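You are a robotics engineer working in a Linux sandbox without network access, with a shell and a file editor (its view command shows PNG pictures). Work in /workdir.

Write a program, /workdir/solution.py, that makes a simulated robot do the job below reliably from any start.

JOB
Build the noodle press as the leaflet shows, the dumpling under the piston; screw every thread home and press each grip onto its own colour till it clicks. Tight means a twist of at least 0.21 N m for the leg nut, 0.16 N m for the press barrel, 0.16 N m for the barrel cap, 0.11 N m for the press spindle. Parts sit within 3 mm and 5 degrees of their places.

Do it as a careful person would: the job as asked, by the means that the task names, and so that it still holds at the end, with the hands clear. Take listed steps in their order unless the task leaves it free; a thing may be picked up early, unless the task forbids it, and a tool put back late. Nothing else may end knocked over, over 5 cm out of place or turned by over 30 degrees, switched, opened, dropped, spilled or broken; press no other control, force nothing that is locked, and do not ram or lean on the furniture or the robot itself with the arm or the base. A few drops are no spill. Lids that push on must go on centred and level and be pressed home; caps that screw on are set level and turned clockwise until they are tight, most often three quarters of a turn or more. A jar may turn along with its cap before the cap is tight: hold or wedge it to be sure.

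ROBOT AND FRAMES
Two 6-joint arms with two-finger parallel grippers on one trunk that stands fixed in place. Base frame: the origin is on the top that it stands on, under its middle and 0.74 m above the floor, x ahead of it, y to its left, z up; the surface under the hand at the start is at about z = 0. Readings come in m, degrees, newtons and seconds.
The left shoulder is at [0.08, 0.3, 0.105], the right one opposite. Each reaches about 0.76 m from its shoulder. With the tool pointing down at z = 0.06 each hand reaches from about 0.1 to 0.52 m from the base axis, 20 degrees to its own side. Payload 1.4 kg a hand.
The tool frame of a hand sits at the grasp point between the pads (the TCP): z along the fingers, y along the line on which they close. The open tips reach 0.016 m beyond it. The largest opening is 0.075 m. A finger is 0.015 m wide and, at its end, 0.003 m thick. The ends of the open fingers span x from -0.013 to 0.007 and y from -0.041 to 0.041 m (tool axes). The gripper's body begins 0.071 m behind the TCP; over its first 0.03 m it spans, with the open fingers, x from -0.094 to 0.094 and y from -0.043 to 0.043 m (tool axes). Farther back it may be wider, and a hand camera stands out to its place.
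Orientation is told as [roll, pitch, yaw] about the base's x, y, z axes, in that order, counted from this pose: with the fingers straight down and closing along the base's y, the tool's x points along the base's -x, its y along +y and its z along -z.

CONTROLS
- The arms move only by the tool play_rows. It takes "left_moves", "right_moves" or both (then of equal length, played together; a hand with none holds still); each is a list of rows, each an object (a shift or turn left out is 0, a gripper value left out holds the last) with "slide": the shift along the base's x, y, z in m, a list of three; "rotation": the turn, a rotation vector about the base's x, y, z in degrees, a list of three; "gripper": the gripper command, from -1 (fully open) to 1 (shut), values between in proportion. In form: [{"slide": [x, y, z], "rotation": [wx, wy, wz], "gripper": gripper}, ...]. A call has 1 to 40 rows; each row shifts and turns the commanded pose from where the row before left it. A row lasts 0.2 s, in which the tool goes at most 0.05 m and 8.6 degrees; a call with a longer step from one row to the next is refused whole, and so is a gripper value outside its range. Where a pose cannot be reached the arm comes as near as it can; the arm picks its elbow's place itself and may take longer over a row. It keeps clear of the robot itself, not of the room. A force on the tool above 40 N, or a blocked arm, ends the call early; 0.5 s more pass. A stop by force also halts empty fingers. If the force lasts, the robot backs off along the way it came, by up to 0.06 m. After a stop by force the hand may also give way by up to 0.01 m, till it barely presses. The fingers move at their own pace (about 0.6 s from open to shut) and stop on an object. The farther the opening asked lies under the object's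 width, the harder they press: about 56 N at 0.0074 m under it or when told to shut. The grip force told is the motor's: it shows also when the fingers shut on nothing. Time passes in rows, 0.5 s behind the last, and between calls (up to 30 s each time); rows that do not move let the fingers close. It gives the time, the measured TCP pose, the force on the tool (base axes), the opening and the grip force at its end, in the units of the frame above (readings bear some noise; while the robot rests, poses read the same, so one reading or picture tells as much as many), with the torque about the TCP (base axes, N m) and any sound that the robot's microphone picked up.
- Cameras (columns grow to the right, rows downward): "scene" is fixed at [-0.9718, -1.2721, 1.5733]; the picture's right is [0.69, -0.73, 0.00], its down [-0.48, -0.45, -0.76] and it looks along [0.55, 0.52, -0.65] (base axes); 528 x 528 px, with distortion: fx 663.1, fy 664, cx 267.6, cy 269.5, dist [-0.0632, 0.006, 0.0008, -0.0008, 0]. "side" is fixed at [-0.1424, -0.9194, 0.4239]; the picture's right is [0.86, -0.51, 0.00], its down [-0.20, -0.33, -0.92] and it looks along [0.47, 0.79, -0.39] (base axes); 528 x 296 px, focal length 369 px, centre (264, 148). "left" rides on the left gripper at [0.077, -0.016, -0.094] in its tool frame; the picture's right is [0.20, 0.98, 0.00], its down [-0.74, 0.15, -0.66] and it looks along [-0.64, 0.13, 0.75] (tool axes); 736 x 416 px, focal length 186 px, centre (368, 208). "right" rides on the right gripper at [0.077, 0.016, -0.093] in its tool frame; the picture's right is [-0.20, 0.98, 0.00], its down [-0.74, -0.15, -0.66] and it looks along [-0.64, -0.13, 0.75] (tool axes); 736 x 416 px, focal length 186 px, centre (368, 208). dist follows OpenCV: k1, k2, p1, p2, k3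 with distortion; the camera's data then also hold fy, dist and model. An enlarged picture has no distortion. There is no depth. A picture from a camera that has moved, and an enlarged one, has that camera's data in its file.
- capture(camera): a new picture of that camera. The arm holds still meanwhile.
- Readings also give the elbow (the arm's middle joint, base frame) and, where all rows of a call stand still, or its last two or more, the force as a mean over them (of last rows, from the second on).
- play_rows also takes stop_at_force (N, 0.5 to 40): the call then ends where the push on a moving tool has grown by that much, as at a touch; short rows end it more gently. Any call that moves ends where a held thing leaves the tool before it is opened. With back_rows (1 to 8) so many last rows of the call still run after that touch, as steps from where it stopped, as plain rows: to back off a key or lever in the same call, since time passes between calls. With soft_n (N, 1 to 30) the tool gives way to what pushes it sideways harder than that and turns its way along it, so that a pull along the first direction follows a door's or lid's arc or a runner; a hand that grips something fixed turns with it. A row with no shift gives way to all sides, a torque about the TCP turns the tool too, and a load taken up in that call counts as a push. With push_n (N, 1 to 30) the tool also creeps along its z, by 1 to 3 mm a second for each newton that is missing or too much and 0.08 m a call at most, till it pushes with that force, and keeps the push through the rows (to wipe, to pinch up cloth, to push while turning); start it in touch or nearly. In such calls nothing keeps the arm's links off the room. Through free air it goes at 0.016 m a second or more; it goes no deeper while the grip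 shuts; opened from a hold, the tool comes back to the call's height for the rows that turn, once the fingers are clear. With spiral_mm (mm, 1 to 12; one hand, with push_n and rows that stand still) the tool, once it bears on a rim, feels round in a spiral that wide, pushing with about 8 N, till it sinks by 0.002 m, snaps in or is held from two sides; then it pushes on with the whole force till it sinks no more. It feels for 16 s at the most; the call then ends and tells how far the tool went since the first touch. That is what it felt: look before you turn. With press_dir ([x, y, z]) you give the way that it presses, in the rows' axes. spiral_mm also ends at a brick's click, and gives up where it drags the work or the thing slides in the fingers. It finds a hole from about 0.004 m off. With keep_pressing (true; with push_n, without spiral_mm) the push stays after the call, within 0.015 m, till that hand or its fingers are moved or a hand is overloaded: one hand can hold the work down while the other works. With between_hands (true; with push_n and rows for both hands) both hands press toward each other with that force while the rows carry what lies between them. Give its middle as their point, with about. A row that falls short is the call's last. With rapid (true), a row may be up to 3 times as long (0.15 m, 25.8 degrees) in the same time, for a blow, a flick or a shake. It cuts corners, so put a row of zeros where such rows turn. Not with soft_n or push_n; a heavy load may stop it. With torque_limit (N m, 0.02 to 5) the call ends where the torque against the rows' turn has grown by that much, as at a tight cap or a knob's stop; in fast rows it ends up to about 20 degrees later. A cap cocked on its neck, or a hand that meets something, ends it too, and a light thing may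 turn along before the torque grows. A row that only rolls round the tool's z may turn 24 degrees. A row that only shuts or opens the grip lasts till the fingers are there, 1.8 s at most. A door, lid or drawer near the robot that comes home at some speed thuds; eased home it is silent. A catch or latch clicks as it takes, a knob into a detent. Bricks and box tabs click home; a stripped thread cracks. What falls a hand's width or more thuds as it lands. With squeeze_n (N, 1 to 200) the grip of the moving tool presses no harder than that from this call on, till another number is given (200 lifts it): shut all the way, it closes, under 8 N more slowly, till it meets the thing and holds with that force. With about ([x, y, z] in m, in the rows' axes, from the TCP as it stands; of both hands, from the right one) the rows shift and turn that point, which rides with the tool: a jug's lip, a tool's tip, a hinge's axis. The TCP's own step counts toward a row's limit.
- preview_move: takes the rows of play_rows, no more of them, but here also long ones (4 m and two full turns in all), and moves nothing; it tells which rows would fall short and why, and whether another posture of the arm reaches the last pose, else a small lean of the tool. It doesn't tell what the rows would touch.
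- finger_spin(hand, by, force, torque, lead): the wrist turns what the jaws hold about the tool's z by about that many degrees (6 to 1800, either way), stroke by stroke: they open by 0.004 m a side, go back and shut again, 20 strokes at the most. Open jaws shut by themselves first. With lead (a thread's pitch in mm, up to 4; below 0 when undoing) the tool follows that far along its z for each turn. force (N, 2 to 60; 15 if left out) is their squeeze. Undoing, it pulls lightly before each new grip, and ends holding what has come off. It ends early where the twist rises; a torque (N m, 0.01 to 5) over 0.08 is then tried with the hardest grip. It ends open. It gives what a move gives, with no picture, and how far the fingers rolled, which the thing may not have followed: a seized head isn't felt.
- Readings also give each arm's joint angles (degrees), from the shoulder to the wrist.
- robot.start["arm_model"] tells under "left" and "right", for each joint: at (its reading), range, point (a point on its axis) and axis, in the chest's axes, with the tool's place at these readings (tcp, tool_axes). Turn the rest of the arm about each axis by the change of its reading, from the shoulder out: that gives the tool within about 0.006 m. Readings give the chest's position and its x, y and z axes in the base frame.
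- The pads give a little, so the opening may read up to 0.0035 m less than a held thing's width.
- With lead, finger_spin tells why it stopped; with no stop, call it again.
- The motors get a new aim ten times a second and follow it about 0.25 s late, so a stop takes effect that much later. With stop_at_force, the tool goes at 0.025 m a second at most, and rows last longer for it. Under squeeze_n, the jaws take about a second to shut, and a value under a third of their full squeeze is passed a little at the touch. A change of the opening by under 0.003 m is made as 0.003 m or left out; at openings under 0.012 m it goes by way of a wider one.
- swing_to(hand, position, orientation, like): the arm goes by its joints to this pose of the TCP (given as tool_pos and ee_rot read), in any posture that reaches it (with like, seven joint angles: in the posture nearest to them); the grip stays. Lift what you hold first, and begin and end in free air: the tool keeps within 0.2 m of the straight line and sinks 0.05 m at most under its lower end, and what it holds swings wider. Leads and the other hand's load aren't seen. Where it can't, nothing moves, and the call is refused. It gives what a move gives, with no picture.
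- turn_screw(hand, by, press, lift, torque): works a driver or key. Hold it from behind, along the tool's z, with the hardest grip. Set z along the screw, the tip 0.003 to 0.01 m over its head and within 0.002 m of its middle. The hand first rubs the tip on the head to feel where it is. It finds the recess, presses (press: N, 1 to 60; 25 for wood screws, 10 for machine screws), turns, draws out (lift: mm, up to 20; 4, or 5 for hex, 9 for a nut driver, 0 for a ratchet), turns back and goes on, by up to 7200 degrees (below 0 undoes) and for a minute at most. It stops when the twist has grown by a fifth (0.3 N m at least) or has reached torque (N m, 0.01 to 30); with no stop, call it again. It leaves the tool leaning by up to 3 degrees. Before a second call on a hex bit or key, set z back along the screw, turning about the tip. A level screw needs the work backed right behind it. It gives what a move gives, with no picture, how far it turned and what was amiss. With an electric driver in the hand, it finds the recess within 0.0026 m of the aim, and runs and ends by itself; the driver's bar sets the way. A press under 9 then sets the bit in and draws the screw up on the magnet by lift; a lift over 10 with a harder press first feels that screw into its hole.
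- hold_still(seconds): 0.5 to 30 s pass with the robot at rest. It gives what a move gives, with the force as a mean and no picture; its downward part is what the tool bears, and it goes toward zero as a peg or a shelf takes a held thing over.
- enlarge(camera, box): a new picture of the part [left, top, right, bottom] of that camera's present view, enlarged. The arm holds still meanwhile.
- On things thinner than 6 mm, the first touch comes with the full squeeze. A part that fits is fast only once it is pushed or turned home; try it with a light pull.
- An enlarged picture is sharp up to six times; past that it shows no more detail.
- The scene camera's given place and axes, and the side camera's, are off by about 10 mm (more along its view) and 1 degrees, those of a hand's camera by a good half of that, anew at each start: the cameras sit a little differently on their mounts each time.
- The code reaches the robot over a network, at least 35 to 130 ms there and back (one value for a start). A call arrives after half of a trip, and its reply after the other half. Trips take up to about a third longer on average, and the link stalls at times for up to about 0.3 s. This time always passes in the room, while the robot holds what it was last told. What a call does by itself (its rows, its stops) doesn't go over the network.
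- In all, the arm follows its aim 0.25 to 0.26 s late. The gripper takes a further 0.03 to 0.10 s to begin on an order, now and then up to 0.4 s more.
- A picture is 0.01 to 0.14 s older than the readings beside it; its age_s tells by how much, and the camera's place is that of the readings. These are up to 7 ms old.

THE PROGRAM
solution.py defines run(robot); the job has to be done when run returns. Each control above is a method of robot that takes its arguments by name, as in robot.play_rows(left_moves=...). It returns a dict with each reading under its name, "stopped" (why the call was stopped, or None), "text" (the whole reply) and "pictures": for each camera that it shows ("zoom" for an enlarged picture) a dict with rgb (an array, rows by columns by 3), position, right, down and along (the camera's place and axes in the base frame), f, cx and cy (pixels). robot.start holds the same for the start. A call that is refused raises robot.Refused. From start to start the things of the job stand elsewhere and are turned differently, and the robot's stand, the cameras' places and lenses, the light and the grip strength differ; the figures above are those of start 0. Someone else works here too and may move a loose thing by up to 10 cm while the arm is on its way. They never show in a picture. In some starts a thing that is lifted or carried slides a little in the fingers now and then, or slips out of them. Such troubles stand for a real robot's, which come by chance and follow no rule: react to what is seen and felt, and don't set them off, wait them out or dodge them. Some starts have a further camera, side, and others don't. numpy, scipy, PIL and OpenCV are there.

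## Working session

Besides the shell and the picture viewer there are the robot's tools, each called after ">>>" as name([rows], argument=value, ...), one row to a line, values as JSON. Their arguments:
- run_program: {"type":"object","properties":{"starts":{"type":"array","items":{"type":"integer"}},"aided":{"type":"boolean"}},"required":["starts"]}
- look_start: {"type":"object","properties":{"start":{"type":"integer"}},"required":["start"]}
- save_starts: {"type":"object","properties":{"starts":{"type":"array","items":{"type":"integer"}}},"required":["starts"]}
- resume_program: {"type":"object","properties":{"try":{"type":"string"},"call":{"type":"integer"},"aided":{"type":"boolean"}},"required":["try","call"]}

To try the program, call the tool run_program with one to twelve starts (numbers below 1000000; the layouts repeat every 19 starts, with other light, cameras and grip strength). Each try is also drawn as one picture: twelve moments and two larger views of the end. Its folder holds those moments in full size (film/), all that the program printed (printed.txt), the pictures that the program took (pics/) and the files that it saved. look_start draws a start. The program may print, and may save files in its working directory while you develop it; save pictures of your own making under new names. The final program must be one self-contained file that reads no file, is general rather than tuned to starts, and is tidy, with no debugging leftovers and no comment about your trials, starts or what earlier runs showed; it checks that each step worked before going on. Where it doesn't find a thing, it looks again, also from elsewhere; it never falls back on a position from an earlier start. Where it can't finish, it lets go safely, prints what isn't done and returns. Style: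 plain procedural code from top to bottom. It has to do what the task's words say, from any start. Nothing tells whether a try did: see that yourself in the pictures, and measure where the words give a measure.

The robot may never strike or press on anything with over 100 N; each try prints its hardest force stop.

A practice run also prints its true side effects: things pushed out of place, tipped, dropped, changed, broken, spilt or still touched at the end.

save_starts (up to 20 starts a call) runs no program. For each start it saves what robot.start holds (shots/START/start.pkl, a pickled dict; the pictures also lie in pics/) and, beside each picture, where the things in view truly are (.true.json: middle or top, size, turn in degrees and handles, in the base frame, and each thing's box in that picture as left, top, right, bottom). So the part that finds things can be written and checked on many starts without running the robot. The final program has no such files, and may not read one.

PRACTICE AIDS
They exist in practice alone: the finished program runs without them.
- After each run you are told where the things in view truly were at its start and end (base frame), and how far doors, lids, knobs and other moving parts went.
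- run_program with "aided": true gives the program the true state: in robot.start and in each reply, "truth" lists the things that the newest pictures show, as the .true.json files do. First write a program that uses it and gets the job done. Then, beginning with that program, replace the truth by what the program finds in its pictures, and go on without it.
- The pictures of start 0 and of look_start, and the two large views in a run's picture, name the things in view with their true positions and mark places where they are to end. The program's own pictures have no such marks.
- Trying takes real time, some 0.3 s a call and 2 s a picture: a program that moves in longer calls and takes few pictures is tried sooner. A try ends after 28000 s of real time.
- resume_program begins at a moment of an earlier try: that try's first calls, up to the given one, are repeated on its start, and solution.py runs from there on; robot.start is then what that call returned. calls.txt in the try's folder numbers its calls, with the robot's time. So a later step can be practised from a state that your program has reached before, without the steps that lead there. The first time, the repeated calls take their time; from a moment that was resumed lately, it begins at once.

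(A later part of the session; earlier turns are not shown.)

```bash
cd /workdir && cat src/p9_screwing.py src/pa_job.py
```

```text
# ---------------------------------------------------------------- screwing

THREADS = {  # the pitch in mm, and the grasps for turning
    "nut": (1.25, [((0, 0), (12,), 27, (0,), 0, 0)]),
    "barrel": (2, [((0, 0), (36,), 55, (0,), 0, 0)]),
    "cap": (2, [((0, 0), (3,), 62, (0,), 0, 0)]),
    "spindle": (4, [((x, 0), (55.5,), 16.5, (0, 180), tilt, abs(tilt) / 45 + abs(x) / 40)
                    for x in (0, -17, 17) for tilt in (-42, -32, -22, -12, 0, 12, 22, 32, 42)]),
}
TIGHT = 0.5  # N m: more than any of the threads needs, by more than the joints' friction adds to the reading
STROKE_STEP = 5 * DEG
NIP = 3 * DEG


def pitch_of(name):
    """How far the part sinks as it is turned by one radian."""
    return THREADS[kind_of(name)][0] * MM / (2 * np.pi)


def sweeps_of(free):
    """How far clockwise a stroke can go from each step of a full turn, given at which steps the hand is free."""
    sweeps, count = np.zeros(free.shape), free.shape[-1]
    for index in range(2 * count - 1, -1, -1):
        sweeps[..., index % count] = free[..., index % count] * (sweeps[..., (index + 1) % count] + STROKE_STEP)
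    return sweeps - STROKE_STEP


def joints_round(side, name, grasps):
    return joints_for(side, where(name) @ spin(2, -np.arange(0, 2 * np.pi, STROKE_STEP)) @ grasps[..., None, :, :])


def free_sweeps(side, name, grasp, gap):
    joints = joints_round(side, name, grasp)
    return sweeps_of((joint_room(joints) > 4 * DEG) & (clearance(side, joints, gap, skip=[name]) > 0))


def plan_stroke(side, name):
    """The grasp, in the part's frame, from which the hand can turn the part farthest."""
    grasps, widths, dislikes = grasps_of(THREADS[kind_of(name)][1])
    starts = slice(1 if parts[name]["repeats"] else None)
    if name == "spindle":
        balls = moved_balls(grasps, np.vstack([hand_balls(widths[0] + more) for more in (5 * MM, OPENING)]))
        rooms = distance_to(parts[name], balls[..., :3].reshape(-1, 3)).reshape(len(grasps), -1) - balls[..., 3]
        dislikes = dislikes + 9 * (rooms.min(axis=1) < 0.4 * MM)
    bounds = sweeps_of(joint_room(joints_round(side, name, grasps)) > 4 * DEG)[:, starts].max(axis=1) - 0.3 * dislikes
    best = {"worth": -np.inf}
    for number in np.argsort(-bounds)[:12]:
        if bounds[number] > best["worth"]:
            sweeps = free_sweeps(side, name, grasps[number], open_gap(widths[number]))[starts]
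            plan = {"grasp": spin(2, -sweeps.argmax() * STROKE_STEP) @ grasps[number], "width": widths[number],
                    "sweep": sweeps.max(), "worth": sweeps.max() - 0.3 * dislikes[number]}
            best = max(best, plan, key=lambda one: one["worth"])
    return best


def wind(side, name, angle, pace, lead=0.0, **options):
    """Turns the part on clockwise, the motors being ahead by the lead; tells how far it went and what stopped it."""
    frame, tool, joints = where(name), where(side), arms[side]["joints"]
    angles = lead + np.linspace(0, angle, 3 + int(abs(angle) / STROKE_STEP))[1:]
    tools = frame @ raised(-angles * pitch_of(name)) @ spin(2, -angles) @ inverse(frame) @ tool
    stopped = play(side, joints_for(side, tools), pace, **options)
    rough = (joints - arms[side]["joints"])[[0, 5]].sum()
    done = rough - heading(spin(2, rough) @ where(side) @ inverse(tool))
    if belief["parent"][name] != side:
        belief["value"][name] = belief["value"][name] @ raised(-done * pitch_of(name)) @ spin(2, -done)
        doubt(name, spread(0.05, 0.3, 0.1, 4))
    return done, stopped


def swing_back(side, name, plan):
    """Opens the hand and takes it to the stroke's start: round the part if that way is free."""
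    here, gap, start = inverse(where(name)) @ where(side), open_gap(plan["width"]), where(name) @ plan["grasp"]
    angle = heading(plan["grasp"] @ inverse(here)) % (2 * np.pi)
    angle -= 2 * np.pi * (angle > 300 * DEG)
    shares = np.linspace(0, 1, 3 + int(abs(angle) / STROKE_STEP))[1:]
    joints = joints_for(side, where(name) @ spin(2, shares * angle) @ between(here, spin(2, -angle) @ plan["grasp"], shares))
    smooth = np.abs(np.diff(joints, axis=0)).max() < 25 * DEG
    if smooth and length(apply(here, PAD) - apply(plan["grasp"], PAD)) < 0.03 and clearance(side, joints, gap)[len(joints) // 8:].min() > -0.5 * MM:
        stopped = play(side, joints, 2.4, gap=gap, squeeze_n=200)
    else:
        set_gap(side, max(gap, arms[side]["gap"]), squeeze_n=200)
        get_clear(side)
        set_gap(side, gap)
        stopped = not come_to(side, start)
    if stopped:
        raise Trouble("the hand could not get round it")
    miss = miss_of(side, start)
    if abs(miss[2]) > 1.5 * MM or length(miss[:2]) > 3 * MM:
        settle(side, start, 1.5 * MM)


def twist_on(side, name):
    """The torque with which the hand turns the part clockwise about its own axis."""
    return (arms[side]["torque"] + np.cross((where(side) - where(name))[:3, 3], arms[side]["force"]))[2]


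def tighten(side, name, sweep, twist=TIGHT):
    """Turns the seated part on in small steps, with the hardest grip; tells whether the twist was reached."""
    set_gap(side, 0, squeeze_n=200)
    lead = 0.0
    for _ in range(min(round(sweep / NIP), 20)):
        done, stopped = wind(side, name, NIP, 0.3, lead)
        lead += NIP - done
        if stopped or twist_on(side, name) > twist:
            return not stopped
    return False


def note_coaxial(name, holder, seat):
    """Takes in that the part is on its seat's axis, at whatever height and turn."""
    here = inverse(where(holder) @ seat) @ where(name)
    constrain(name, holder, seat @ raised(here[2, 3]) @ spin(2, heading(here)), spread(0.3, 100, 0.5, 100))


def height_in_thread(side, name, holder, seat):
    """Looks at the part and tells how far it is above its seat."""
    confirm(side, name)
    miss = miss_of(name, where(holder) @ seat)
    if length(miss[:2]) > 2.5 * MM or lean(inverse(where(holder) @ seat) @ where(name)) > 4 * DEG:
        raise Trouble("it does not sit in its thread")
    note_coaxial(name, holder, seat)
    return miss[2]


def screw_home(side, name, holder, seat):
    """Turns a part that sits in its thread, stroke by stroke, till it is seated and tight."""
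    travel_left = ENTRIES[kind_of(name)][1] * MM / pitch_of(name) + 4 * np.pi
    stopped = None
    for stroke in range(60):
        if stroke % 2 == 0 or stopped or name == "spindle":
            height = height_in_thread(side, name, holder, seat)
        plan = plan_stroke(side, name)
        if plan["worth"] < 5 * DEG or travel_left < 0:
            break
        swing_back(side, name, plan)
        if stopped and height < 2.5 * MM:
            if tighten(side, name, plan["sweep"]):
                return
            stopped, travel_left = None, travel_left - np.pi
            continue
        squeeze = np.clip(0.54 / plan["width"], 9, 20)
        done, stopped = wind(side, name, plan["sweep"], 2.4, gap=0, squeeze_n=squeeze, torque_limit=0.13)
        travel_left -= max(done, np.pi / 2)
        if stopped:
            set_gap(side, open_gap(plan["width"]), squeeze_n=200)
    raise Trouble("it did not come tight")


# ---------------------------------------------------------------- the job

STEPS = (  # the leaflet's order: each part, what it goes on, and its seat's height there in mm
    ("dish", "base", 14), ("leg 1", "base", 14), ("leg 2", "base", 14), ("leg 3", "base", 14), ("plate", "base", 84.4),
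    ("nut 1", "leg 1", 80.4), ("nut 2", "leg 2", 80.4), ("nut 3", "leg 3", 80.4), ("die", "plate", 10),
    ("barrel", "plate", 10), ("dumpling", "barrel", 3), ("piston", "barrel", 39), ("cap", "barrel", 68),
    ("spindle", "cap", 6), ("red grip", "spindle", 62), ("green grip", "spindle", 62))
PINCH_GAP = 0.06
HANDY = 1.7
ATTEMPTS = 12


def seats_of(name, height):
    """The poses in its holder's frame at which the part is in place."""
    if "grip" in name:
        return pose([PIN_X[name.split()[0]] * MM, 0, height * MM]) @ likenesses(name)
    if "leg" not in name:
        return raised(height * MM) @ likenesses("nut" if name in ("spindle", "dumpling") else name)
    sockets = spin(2, LEG_ANGLES) @ pose([0.08, 0, height * MM])
    taken = [belief["value"][other][:2, 3] for other in rig["done"] if "leg" in other]
    return np.concatenate([socket @ likenesses(name) for socket in sockets
                           if all(length(socket[:2, 3] - place) > 0.03 for place in taken)])


def seat_under(name, holder, seats):
    """The seat on which the part sits, or in whose thread; None if it is elsewhere."""
    offsets = inverse(where(holder) @ seats) @ where(name)
    best = np.argmin(length(offsets[:, :3, 3]) + 0.01 * np.abs(heading(offsets)))
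    centred = length(offsets[best, :2, 3]) < (4 if name in ("dish", "dumpling") else 2.5) * MM
    highest = ENTRIES[kind_of(name)][0] + 0.5 if kind_of(name) in THREADS else 10 if "grip" in name else 2.5
    entered = offsets[best, 2, 3] < highest * MM
    return seats[best] if centred and entered and lean(offsets[best]) < 5 * DEG else None


def goals_of(name, holder, seats):
    """Where the hand has to take the part, from how far above it comes, and how far it then has to turn it."""
    mouth, release = ENTRIES[kind_of(name)][:2]
    sweep = {"nut": 30, "barrel": 60, "cap": 60, "spindle": 90}.get(kind_of(name), 0) * DEG
    return where(holder) @ seats @ raised(release * MM), (mouth - release + 12) * MM, sweep


def plan_from(name, frame, goals):
    """The plan to take the part to the goals, if it lay at this pose."""
    value, parent = belief["value"][name], belief["parent"][name]
    belief["value"][name], belief["parent"][name] = frame, None
    plan = plan_move(name, *goals)
    belief["value"][name], belief["parent"][name] = value, parent
    return plan


def nearest_arm(point):
    return "left" if point[1] > 0 else "right"


def handy_rests(name, goals, limit):
    """Poses on the table, each with those that look the same, from which the part can be taken handily to the goals."""
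    places = free_places(name, [nearest_arm(middle_of(name)), nearest_arm(where("base")[:3, 3])])
    fallen = lean(where(name) @ likenesses(name)).min() > 25 * DEG
    tips = [tip for tip in TIPS[kind_of(name)] if tip == 0 or fallen and tip < 100] or TIPS[kind_of(name)]
    for number, place in enumerate(places[:80:2]):
        rests = [frame for tip, frame in resting_poses(name, True) if tip == tips[number % len(tips)]]
        rest = rests[chance.integers(len(rests))]
        onward = plan_from(name, pose(place) @ rest, goals)
        if onward and onward["placing"] < min(limit, HANDY + 0.1 * number) and onward["cost"] < 2 * HANDY + 0.1 * number:
            leans = (0, -9, 9) if lean(rest) > 45 * DEG and name != "spindle" else (0,)
            frames = [pose(place) @ on_table(name, pose(axes=rest[:3, :3]) @ spin(0, one * DEG)) for one in leans]
            yield np.concatenate([frame @ likenesses(name) for frame in frames])


def plan_shift(name, goals, limit, depth=2):
    """A plan, with its poses, to set the part down where it can be taken on to the goals, if need be by more shifts."""
    plans, beyond_reach = [], []
    for _, frames in zip(range(10), handy_rests(name, goals, limit)):
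        plan = plan_move(name, frames, 0.02)
        if plan and plan["cost"] < 2 * HANDY:
            return plan, frames
        plans += [(plan, frames)] if plan else []
        beyond_reach.append(frames)
    if depth and beyond_reach and not plans:
        return plan_shift(name, (np.concatenate(beyond_reach[:3]), 0.02), np.inf, depth - 1)
    return min(plans, key=lambda one: one[0]["cost"], default=(None, None))


def bring(name, holder, seats):
    """Gets the part into a hand and over one of its seats; tells the arm and that seat."""
    plan = plan_move(name, *goals_of(name, holder, seats))
    for shifts in range(4):
        if plan and plan["cost"] + plan["placing"] < (3 + shifts) * HANDY and plan["placing"] < (1 + shifts / 2) * HANDY:
            break
        shift, frames = plan_shift(name, goals_of(name, holder, seats), plan["placing"] - 0.7 if plan else np.inf)
        if not shift:
            break
        take(name, shift)
        set_down(shift["side"], name, frames)
        plan = plan_move(name, *goals_of(name, holder, seats))
    if plan is None:
        raise Trouble("no grasp was found")
    take(name, plan)
    for _ in range(3):
        in_hand = belief["value"][name]
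        seat = seats[hover(plan["side"], name, *goals_of(name, holder, seats))]
        look_at_fit(plan["side"], name, holder, seat)
        if length(twist_of(inverse(in_hand) @ belief["value"][name])[3:]) < 8 * DEG:
            break
    return plan["side"], seat


def plan_pinch(name):
    """The arm and the grasp with which a level hand has one finger over a grip and the other under the bar."""
    ways = spin(2, np.arange(0, 360, 7.5) * DEG)[:, None] @ spin(0, np.array([90, -90]) * DEG)
    grasps = (raised(10 * MM) @ ways @ pose(-PAD / 2)).reshape(-1, 4, 4)
    paths = pick_poses(name, where(name) @ grasps)[:3]
    costs = np.array([path_cost(side, paths) + crowding(side, paths, PINCH_GAP) for side in SIDES])
    costs += rig["unrest"] * chance.random(costs.shape)
    for arm, way in zip(*np.unravel_index(np.argsort(costs, axis=None)[:20], costs.shape)):
        if costs[arm, way] < np.inf and permitted(SIDES[arm], paths[::-1, way], PINCH_GAP):
            return SIDES[arm], grasps[way]
    raise Trouble("the hand can't get at it")


def press_home(name):
    """Squeezes a grip down its pin till it clicks, and with that hold makes sure that the spindle is still tight."""
    side, grasp = plan_pinch(name)
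    park(OTHER[side])
    set_gap(side, PINCH_GAP, squeeze_n=200)
    if not travel(side, joints_for(side, drawn_back(where(name) @ grasp, 0.05))):
        raise Trouble("the way to it is blocked")
    for back in (0.03, 0.0):
        if min(inspect(side, "spindle", name)) < SEEN - 0.1:
            confirm(side, name)
            raise Trouble("it does not show well")
        slide_to(side, drawn_back(where(name) @ grasp, back), 0.3)
    settle(side, where(name) @ grasp, 1 * MM)
    tighten(side, "spindle", 4 * NIP, 0.25)
    set_gap(side, PINCH_GAP)
    doubt(name, spread(0.1, 3, 0.5, 0))
    draw_back(side)
    confirm(side, name)
    if not rig["clicked"]:
        raise Trouble("it did not click")


def put_in(name, holder, seats):
    """Takes the part as far into its place as the hand can, and lets go; tells the arm."""
    rig["clicked"] = False
    side, seat = bring(name, holder, seats)
    if "grip" in name and wrong_way_round(side, holder):
        raise Trouble("the pins stand the other way round")
    if not enter(side, name, holder, seat):
        raise Trouble("it did not go in")
    if name == "spindle":
        wind(side, name, 80 * DEG, 0.5)
    if name == "dumpling":
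        settle(side, tool_for(name, where(holder) @ seat @ raised(ENTRIES[name][1] * MM)))
    let_go(side, name, holder)
    doubt("base", spread(0.4, 0, 0, 0.2))
    doubt(name, spread(3, 1.5, 2, 2))
    note_coaxial(name, holder, seat)
    if name == "dumpling":
        believe(name, seat, spread(2, 0.5, 0.5, 1), holder)
    if kind_of(name) not in THREADS:
        draw_back(side)
    confirm(side, name)
    return side


def find(name, holder, seats):
    """Looks for a part that is not where it was: where it may have dropped back or in, then all over the table."""
    last = rig["last seen"].get(name, where("base"))[:3, 3]
    seat = seats[np.argmin(length((where(holder) @ seats)[:, :3, 3] - last))]
    guesses = [(holder, seat @ raised(ENTRIES[kind_of(name)][1] * MM * (kind_of(name) in THREADS)))]
    rig["floor"] = 0.1
    for parent, frame in guesses + [rig["taken from"][name]] if name in rig["taken from"] else ():
        if name not in parts and length(((where(parent) @ frame)[:3, 3] - last)[:2]) < 0.04:
            add_part(name, frame, spread(2, 1, 1.5, 3), parent)
            if look_from_elsewhere(nearest_arm(last), name) < SEEN + 0.15:
                del parts[name]
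    if name in parts:
        return
    reach, views = 0.1 + 0.12 * rig["unrest"], round(2 + 5 * rig["unrest"])
    if not explore([name], last * [1, 1, 0], reach, views, fallen=True) and not comb(name, last * [1, 1, 0], 3):
        raise Trouble("it was not found")
    side = nearest_arm(middle_of(name))
    match = look_from_elsewhere(side, name)
    if (inspect(side, name)[0] if wrong_way_round(side, name) else match) < SEEN + 0.1:
        del parts[name]
        raise Trouble("what was taken for it is something else")


def put_aside(side, name):
    """Sets the held part down on a bare place: in a way that it can rest if the hand allows that, else as it is held."""
    places = pose(free_places(name, [side])[:24:4])[:, None, None]
    rests = np.array([frame for _, frame in resting_poses(name, True)])
    as_held = spin(2, np.arange(0, 360, 15) * DEG) @ on_table(name, pose(axes=where(name)[:3, :3]))
    frames = (places @ rests[:, None] @ likenesses(name)).reshape(-1, 4, 4)
    if not len(reachable_goals(side, name, frames, 0.02)):
        frames = (places @ as_held).reshape(-1, 4, 4)
    set_down(side, name, frames)


def recover():
    """Frees both hands after a step that went wrong."""
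    for side in SIDES:
        withdraw(side)
        for name in held_by(side):
            put_aside(side, name)


def install(name, holder, height):
    """Does one step of the leaflet, trying again after any trouble; tells whether it is done."""
    for attempt in range(ATTEMPTS):
        rig["unrest"] = 0.4 * attempt
        try:
            if attempt:
                recover()
            if "base" not in parts:
                rig["floor"] = 0.1
                find_base()
            seats, side = seats_of(name, height), nearest_arm(middle_of("base"))
            if name not in parts:
                find(name, holder, seats)
            rig["floor"] = 0.0
            if seat_under(name, holder, seats) is None:
                side = put_in(name, holder, seats)
            seat = seat_under(name, holder, seats)
            if seat is None:
                raise Trouble("it does not sit in its place")
            if kind_of(name) in THREADS:
                screw_home(side, name, holder, seat)
                withdraw(side)
            if "grip" in name:
                press_home(name)
            rig["done"].append(name)
            return True
        except Trouble as trouble:
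            print(f"{name}: {trouble}")
    return False


def leave():
    """Sets down what is still held and takes both hands away from the press."""
    for _ in range(3):
        try:
            recover()
            if all([park(side) for side in SIDES]):
                return
        except Trouble as trouble:
            print(f"leaving: {trouble}")


def run(robot):
    wake(robot)
    try:
        take_stock()
        for step in STEPS:
            if not install(*step) and "grip" not in step[0]:
                break
    except Trouble as trouble:
        print(trouble)
    leave()
    missing = [name for name, _, _ in STEPS if name not in rig["done"]]
    print("Not done: " + ", ".join(missing) if missing else "The press is built.")
```

```bash
cd /workdir && cat src/p7_handling.py
```

```text
# ---------------------------------------------------------------- taking and setting down

OPENING = 14 * MM
SEEN = 0.45
BULK = hand_balls(0.02)[::2]
GRASPS = {  # pads' place (x, y) and heights on the part, width, directions, side tilt, dislike
    "dish": [((0, 50), (19,), 2, (0,), -33, 0)],
    "leg": [((0, 0), (52, 60), 14, (0,), 0, 0)],
    "plate": [((0, 0), (18.5, 21), 62, range(0, 120, 15), 0, 0), ((0, 52), (9, 11), 26, (90, 270), 0, 1)],
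    "nut": [((0, 0), (10.5, 12), 27, (0,), 0, 0)],
    "die": [((0, 0), (15, 17), 54, (0,), 0, 0)],
    "barrel": [((0, 0), (36, 48, 62), 55, (0,), 0, 0)],
    "dumpling": [((0, 0), (31,), 42, (0,), 0, 0)],
    "piston": [((0, 0), (25, 27), 16, (0,), 0, 0)],
    "cap": [((0, 0), (22, 24), 31, (0,), 0, 0), ((0, 0), (10,), 62, (0,), 0, 0.3)],
    "spindle": [((0, 0), (56,), 16, (0, 180), 0, 0)],
}
GIRTHS = {  # the heights and widths at which a part that is tipped over can be held from any side
    "leg": ((52, 14), (62, 14), (34, 14), (12, 14), (86, 8)), "nut": ((9, 27),), "die": ((7.5, 54),),
    "barrel": ((48, 55), (64, 55), (32, 55)), "dumpling": ((18, 42),), "piston": ((5, 48), (22, 16)),
    "cap": ((6.5, 62), (20, 31)), "spindle": ((28, 12), (14, 12), (42, 12)),
    "red grip": ((17, 20.6), (10, 20.6)), "green grip": ((17, 20.6), (10, 20.6))}
LENGTHS = {"nut": 14, "red grip": 28, "green grip": 28}


def grasps_of(entries):
    """The tool's poses in the part's frame, the widths between the pads, and how little each is liked."""
    tools, widths, dislikes = [], [], []
    tilts = np.arange(-30, 70, 7.5)
    for place, heights, width, yaws, side_tilt, dislike in entries:
        for rank, height in enumerate(heights):
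            for yaw in yaws:
                tools.append(pose(np.array([*place, height]) * MM) @ spin(2, yaw * DEG) @ spin(0, side_tilt * DEG)
                             @ spin(1, -tilts * DEG) @ DOWNWARD @ pose(-PAD))
                widths.append(np.full(len(tilts), width * MM))
                dislikes.append(dislike + 0.3 * rank + np.abs(tilts) / 60)
    return np.concatenate(tools), np.concatenate(widths), np.concatenate(dislikes)


def grasps_all_round(name):
    """The same for a part that is tipped over."""
    tools, widths, dislikes = [], [], []
    tilts = np.arange(-180, 180, 7.5)
    for shy in (0, 2.5, 5):
        hand = raised(shy * MM) @ DOWNWARD @ pose(-PAD)
        for rank, (height, width) in enumerate(GIRTHS[kind_of(name)]):
            for yaw in (90, 270) if name == "spindle" else (0,):
                tools.append(raised(height * MM) @ spin(2, yaw * DEG) @ spin(1, -tilts * DEG) @ hand)
                widths.append(np.full(len(tilts), width * MM))
                dislikes.append(0.2 * rank + shy / 8 + np.abs(tilts - 60) / 120)
        if kind_of(name) in LENGTHS:
            tools.append(raised(LENGTHS[kind_of(name)] / 2 * MM) @ spin(0, np.array([90, -90]) * DEG) @ hand)
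            widths.append(np.full(2, LENGTHS[kind_of(name)] * MM))
            dislikes.append(np.full(2, 0.6 + shy / 8))
    return np.concatenate(tools), np.concatenate(widths), np.concatenate(dislikes)


def likenesses(name):
    """The turns that leave a part as it was."""
    turns = spin(2, np.arange(0, 360, 360 / (SHAPES[kind_of(name)]["repeats"] or 24)) * DEG)
    return np.concatenate([turns, turns @ raised(36 * MM) @ DOWNWARD]) if name == "dumpling" else turns


def strain(side, tools):
    """How awkward tool poses are for an arm; infinite where it can't take them."""
    joints = joints_for(side, tools)
    room, reach = joint_room(joints), length(tools[..., :2, 3] - ROOT[side][:2])
    cost = np.exp(-np.maximum(room, 0) / (8 * DEG)) + 0.25 * joints[..., 5] ** 2 + 0.8 * joints[..., 4] ** 2
    lowest = (tools[..., 2, :3] @ BULK[:, :3].T + tools[..., 2, 3:] - BULK[:, 3]).min(axis=-1)
    return np.where((room > 1.5 * DEG) & (lowest > -3 * MM), cost + (np.maximum(reach - 0.35, 0) / 0.12) ** 2, np.inf)


def drawn_back(tools, distance):
    return tools @ raised(-distance)


def back_off_distance(name, grasp):
    """How far the open hand has to go back along its fingers to be clear of the part."""
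    return np.clip(0.028 - apply(inverse(grasp), parts[name]["corners"])[:, 2].min(), 0.035, 0.07)


def path_cost(side, tools):
    """The strain of the worst of the poses along the first axis."""
    return strain(side, tools).max(axis=0)


def open_gap(width):
    return min(width + OPENING, WIDEST)


def release_gap(name, width):
    """The barrel leaves the fingers little room to open."""
    return min(width + (4.5 if name in ("dumpling", "piston") else 11) * MM, WIDEST)


def lift_of(name):
    return 0.04 if belief["parent"][name] else 0.025


def pick_poses(name, tools):
    return np.array([tools, drawn_back(tools, 0.025), drawn_back(tools, 0.05), raised(lift_of(name)) @ tools])


def place_poses(tools, frames, rise, sweep):
    """The tool where it sets a part down, as it then draws back or turns the part, and where it came from."""
    after = [frames @ spin(2, -share * sweep) @ inverse(frames) @ tools if sweep else drawn_back(tools, 0.04 * share)
             for share in (0.5, 1)]
    return np.array([tools, *after, raised(rise) @ tools])


def crowding(side, paths, gap, skip=()):
    """What each path (the poses along the first axis) costs for lack of room; infinite where the arm would touch."""
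    room = clearance(side, joints_for(side, paths), gap, skip=skip)
    return np.where(room.min(axis=0) > 0.7 * MM, np.exp(-room.min(axis=0) / (1.5 * MM)) + np.exp(-room[-1] / (8 * MM)), np.inf)


def plan_move(name, goals, rise, sweep=0.0, sides=SIDES):
    """The cheapest arm and grasp, as a tool pose in the part's frame, that takes the part to one of the goals."""
    upright = lean(where(name) @ likenesses(name)).min() < 25 * DEG and lean(goals).min() < 25 * DEG
    all_round = kind_of(name) in GIRTHS and not (upright and kind_of(name) in GRASPS)
    grasps, widths, dislikes = grasps_all_round(name) if all_round else grasps_of(GRASPS[kind_of(name)])
    dislikes += rig["unrest"] * chance.random(len(dislikes))
    turned_grasps = likenesses(name)[None] @ grasps[:, None]
    picks = pick_poses(name, where(name) @ turned_grasps)
    places = place_poses(goals[None] @ grasps[:, None], goals[None], rise, sweep)
    best = {"cost": np.inf}
    for side in sides:
        pick_costs, place_costs = 0.5 * path_cost(side, picks), path_cost(side, places)
        pick_costs += rig["unrest"] * (chance.random(pick_costs.shape[1]) + chance.random())
        bounds = pick_costs.min(axis=1) + place_costs.min(axis=1) + dislikes
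        for number in np.argsort(bounds):
            if not bounds[number] < best["cost"] - 0.3:
                break
            gap, ways = open_gap(widths[number]), np.argsort(place_costs[number])[:12]
            pick_costs[number] += crowding(side, picks[:3, number], gap)
            if pick_costs[number].min() == np.inf:
                continue
            cramped = crowding(side, places[:, number, ways], release_gap(name, widths[number]), [name])
            place_cost = (place_costs[number, ways] + cramped).min()
            costs = pick_costs[number] + place_cost + dislikes[number]
            for way in np.argsort(costs):
                if costs[way] < best["cost"] and permitted(side, picks[2::-1, number, way], gap + 4 * MM):
                    best = {"side": side, "grasp": turned_grasps[number, way], "width": widths[number],
                            "cost": costs[way], "placing": place_cost + dislikes[number]}
    return best if best["cost"] < np.inf else None


def settle(side, tool, near=0.5 * MM):
    """Brings the tool to a true pose close by, making up for the joints' friction."""
    for _ in range(3):
        miss = twist_of(inverse(where(side)) @ tool)
        if length(miss[:3]) < near and length(miss[3:]) < near / 0.08:
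            return
        play(side, joints_for(side, tool), 0.5)


def inspect(side, *names, around=None):
    """Fits the named parts, and others that show, in a close-up; tells how well the named ones matched."""
    picture = close_up(side, np.vstack([corners_of(name) for name in names]) if around is None else around, 1.5)
    matches = track_all(picture, dict.fromkeys(names)) if picture else {}
    return [matches.get(name) or 0.0 for name in names]


def look_from_elsewhere(side, name):
    """Takes the camera to a fresh view of the part, and tells how well it matches there."""
    park(OTHER[side])
    points = apply(where(name), np.vstack(parts[name]["edges"])[::3, :3])
    steep = (68, 90) if belief["parent"][name] == "barrel" and name != "cap" else (25, 85)
    further = max(rig["floor"] - middle_of(name)[2], 0)
    choices = np.vstack([viewpoints(side, middle_of(name), (0.11 + further, 0.22 + further), steep) for _ in range(2)])
    if not len(choices):
        return 0.0
    choices = choices[np.argsort(length(choices - arms[side]["joints"]))[:50]]
    eyes = (true_chain(side, choices)[:, 6] @ belief["value"][side + " camera"])[:, :3, 3]
    shown = np.array([np.mean(~hidden_by_parts(eye, points)) for eye in eyes])
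    for index in np.argsort(-shown / (1 + 0.15 * length(choices - arms[side]["joints"])))[:3]:
        if travel(side, choices[index]):
            return inspect(side, belief["parent"][name] or name, name, around=corners_of(name))[1]
    return 0.0


def confirm(side, name):
    """Makes sure that a part which the hand has let go of shows where it is believed to be."""
    if inspect(side, belief["parent"][name] or name, name, around=corners_of(name))[1] > SEEN:
        return
    withdraw(side)
    for slack in (1, 3):
        doubt(name, slack * spread(1, 1, 1.5, 2))
        if look_from_elsewhere(side, name) > SEEN:
            return
    lose(name)
    raise Trouble("it is not where it was put")


def wrong_way_round(side, name):
    """Whether a close-up shows that the part lies the other way round; the belief then follows."""
    picture = close_up(side, corners_of(name), 1.9) if name != "dumpling" else None
    if picture is None:
        return False
    scores = []
    for _ in range(2):
        result = fit_loosely(name, picture, spread(2.5, 2.5, 2, 2)) or {"match": 0, "extent": 0}
        edges = result["extent"] * max(result["match"] - 0.35, 0)
        scores.append(pin_colours(picture, where(name)) if name == "spindle" else edges)
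        turn_round(name)
    if scores[1] < (scores[0] + 0.35 if name == "spindle" else 1.07 * scores[0] + 1):
        return False
    turn_round(name)
    loosen(name, spread(2.5, 2.5, 2, 2))
    track(name, picture)
    return True


def grip_part(side, name, plan):
    """Shuts the hand on the part; the dumpling is squashed only so far that it keeps no dent."""
    soft = name == "dumpling"
    set_gap(side, plan["width"] - 5.5 * MM if soft else 0, squeeze_n=200)
    if arms[side]["grip"] < 1 if soft else abs(arms[side]["gap"] - plan["width"] + 1.5 * MM) > 4 * MM:
        doubt(name, spread(3, 1, 1, 3))
        raise Trouble("the fingers did not close on it")
    doubt(name, np.array([0.5 * MM, 2 * MM, 0.5 * MM, 1.5 * DEG, 1 * DEG, 2 * DEG]), plan["grasp"] @ pose(PAD))
    rig["taken from"][name] = belief["parent"][name], belief["value"][name]
    attach(name, side)
    arms[side]["held width"] = plan["width"]


def note_squared(side, name, grasp):
    """Takes in that the pads have centred the part between them, and have squared it up if its sides are flat."""
    flat = (0.25 if kind_of(name) == "leg" else 1.5) * DEG
    if name not in ("dish", "dumpling"):
        constrain(name, side, inverse(grasp), np.array([0.1, 0.3 * MM, 0.1, flat, 1, flat]), grasp @ pose(PAD))


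def check_held(side, name, match):
    """Makes sure that the part shows in the hand, if need be where it has slid or swung to."""
    for _ in range(2):
        if match > SEEN - 0.1:
            return
        loosen(name, np.array([8 * MM, 1 * MM, 8 * MM, 2 * DEG, 25 * DEG, 2 * DEG]))
        match = inspect(side, name)[0]
    if match < SEEN and arms[side]["grip"] < 1:
        lose(name)
    if match < SEEN:
        raise Trouble("it does not show in the hand")


def approach(name, plan):
    """Brings the open hand before the part and makes sure that the part is still there."""
    side, grasp = plan["side"], plan["grasp"]
    back = back_off_distance(name, grasp)
    park(OTHER[side])
    set_gap(side, open_gap(plan["width"]), squeeze_n=200)
    while back > 0.02 and strain(side, drawn_back(where(name) @ grasp, back)) == np.inf:
        back -= 0.005
    if not travel(side, joints_for(side, drawn_back(where(name) @ grasp, back))):
        raise Trouble("the way to it is blocked")
    look_round(side, LOOSE_PARTS)
    if name in parts and inspect(side, name)[0] < 0.4:
        lose(name)
    if name not in parts or length(miss_of(side, drawn_back(where(name) @ grasp, back))[:3]) > 0.02:
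        raise Trouble("it is no longer where it was")
    if (name in rig["last seen"] or "grip" in name) and wrong_way_round(side, name):
        raise Trouble("it lies the other way round")
    if not permitted(side, pick_poses(name, where(name) @ grasp)[2::-1], open_gap(plan["width"])):
        raise Trouble("the hand would come too near the robot's body")
    settle(side, drawn_back(where(name) @ grasp, back), 1.5 * MM)


def take(name, plan):
    """Picks the part up as planned."""
    side, grasp, lift = plan["side"], plan["grasp"], lift_of(name)
    approach(name, plan)
    if slide_to(side, drawn_back(where(name) @ grasp, 0.008), 0.4):
        raise Trouble("the hand met something")
    inspect(side, name)
    slide_to(side, where(name) @ grasp, 0.3)
    settle(side, where(name) @ grasp, 0.8 * MM)
    grip_part(side, name, plan)
    inspect(side, name)
    lifted = raised(lift) @ where(side)
    slide_to(side, lifted if permitted(side, lifted[None], arms[side]["gap"]) else drawn_back(where(side), 0.045), 0.3)
    doubt(name, spread(0.3, 0.3, 0.7, 0.7))
    note_squared(side, name, grasp)
    check_held(side, name, inspect(side, name)[0])


def reachable_goals(side, name, goals, rise, sweep=0.0):
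    """The numbers of the goals to which the held part can be taken, the handiest first."""
    places = place_poses(tool_for(name, goals), goals, rise, sweep)
    costs = path_cost(side, places) + rig["unrest"] * chance.random(len(goals))
    ways = np.argsort(costs)[:24]
    room = clearance(side, joints_for(side, places[:, ways]), arms[side]["gap"] + 0.006).min(axis=0)
    costs = np.where(room > -1.5 * MM, costs[ways] + np.exp(-room.clip(-0.01) / (1.5 * MM)), np.inf)
    return ways[np.argsort(costs)[:np.isfinite(costs).sum()]]


def hover(side, name, goals, rise, sweep=0.0):
    """Carries the held part to that height over the best of the goals and tells which."""
    for way in reachable_goals(side, name, goals, rise, sweep)[:3]:
        if travel(side, joints_for(side, raised(rise) @ tool_for(name, goals[way]))):
            doubt(name, spread(0.2, 0.2, 0.5, 0.5))
            return way
    raise Trouble("its place can't be reached with this grasp")


def tool_for(name, frame):
    """The tool's pose that puts the held part at this one."""
    return frame @ inverse(belief["value"][name])


def miss_of(name, frame):
    """What the part lacks of being at this pose, along and about the pose's axes."""
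    return twist_of(inverse(frame) @ where(name))


def let_go(side, name, holder):
    """Opens the hand; the part stays with the holder, or on the table."""
    attach(name, holder)
    set_gap(side, release_gap(name, arms[side]["held width"]), squeeze_n=200)


def draw_back(side, back=0.04):
    """Takes the hand back along its fingers, and on till it has room."""
    while back > 0.005 and strain(side, drawn_back(where(side), back)) == np.inf:
        back -= 0.005
    slide_to(side, drawn_back(where(side), back), 0.5)
    get_clear(side)


def lower(side, name, frame):
    """Lowers the held part till it is at that pose or sits on something."""
    for _ in range(12):
        above = (where(name) - frame)[2, 3]
        step = min(above + 1.2 * MM, 4.5 * MM)
        slide_to(side, raised(-step) @ where(side), 0.1)
        if above < 3.3 * MM or above - (where(name) - frame)[2, 3] < 0.3 * step:
            return


def withdraw(side):
    """Takes a hand away from whatever it is near."""
    if held_by(side):
        for _ in range(4):
            if room_at(side, arms[side]["joints"][None])[0] < 4 * MM:
                slide_to(side, raised(0.015) @ where(side), 0.3)
        get_clear(side)
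    elif room_at(side, arms[side]["joints"][None])[0] < 0.7 * TRAVEL_ROOM or arms[side]["grip"] > 2:
        set_gap(side, min(arms[side]["gap"] + 0.012, WIDEST), squeeze_n=200)
        draw_back(side)


def free_places(name, sides):
    """Bare places on the table for the part, those that are handiest for these arms first."""
    cells = np.stack(np.meshgrid(np.arange(0.06, 0.44, 0.02), np.arange(-0.6, 0.6, 0.02), 0), axis=-1).reshape(-1, 3)
    room = np.min([distance_to(model, apply(inverse(where(other)), cells + 0.005 * UP))
                   for other, model in parts.items() if other != name], axis=0)
    room = np.minimum(room, length(cells - where("base")[:3, 3]) - 0.125) - parts[name]["radius"]
    on_mat = (length(cells[:, None] - rig["mat"]) < parts[name]["radius"] + 0.012).sum(axis=1) > 2
    reaches = np.array([length((cells - ROOT[side])[:, :2]) for side in sides])
    costs = np.square(np.maximum(reaches - 0.26, 0.2 - reaches).clip(0) / 0.12).sum(axis=0) + 2 * np.exp(-room / 0.025)
    costs += chance.uniform(0, 0.3, len(cells))
    usable = np.flatnonzero((room > 0.015) & ~on_mat)
    return cells[usable[np.argsort(costs[usable])]]


def come_to_rest(name, frame):
    """The pose in which a part comes to lie that is let go on the table at this one."""
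    frame = min(frame @ likenesses(name), key=lambda one: round(lean(one), 3))
    tip = min(np.array(TIPS[kind_of(name)]) * DEG, key=lambda one: abs(one - lean(frame)))
    hinge = np.cross(UP, frame[:3, 2])
    rocked = turn(hinge / (length(hinge) + 1e-9) * (tip - lean(frame))) @ frame[:3, :3]
    return pose(apply(frame, parts[name]["middle"]) * [1, 1, 0]) @ on_table(name, pose(axes=rocked))


def set_down(side, name, frames):
    """Sets the held part down on the table at the best of these poses."""
    frame = frames[hover(side, name, frames, 0.02)]
    inspect(side, name)
    slide_to(side, tool_for(name, raised(5 * MM) @ frame), 0.3)
    lower(side, name, frame)
    let_go(side, name, None)
    draw_back(side)
    believe(name, come_to_rest(name, where(name)), FIXED)
    loosen(name, spread(2.5, 0.3, 0.3, 3))
    confirm(side, name)
```

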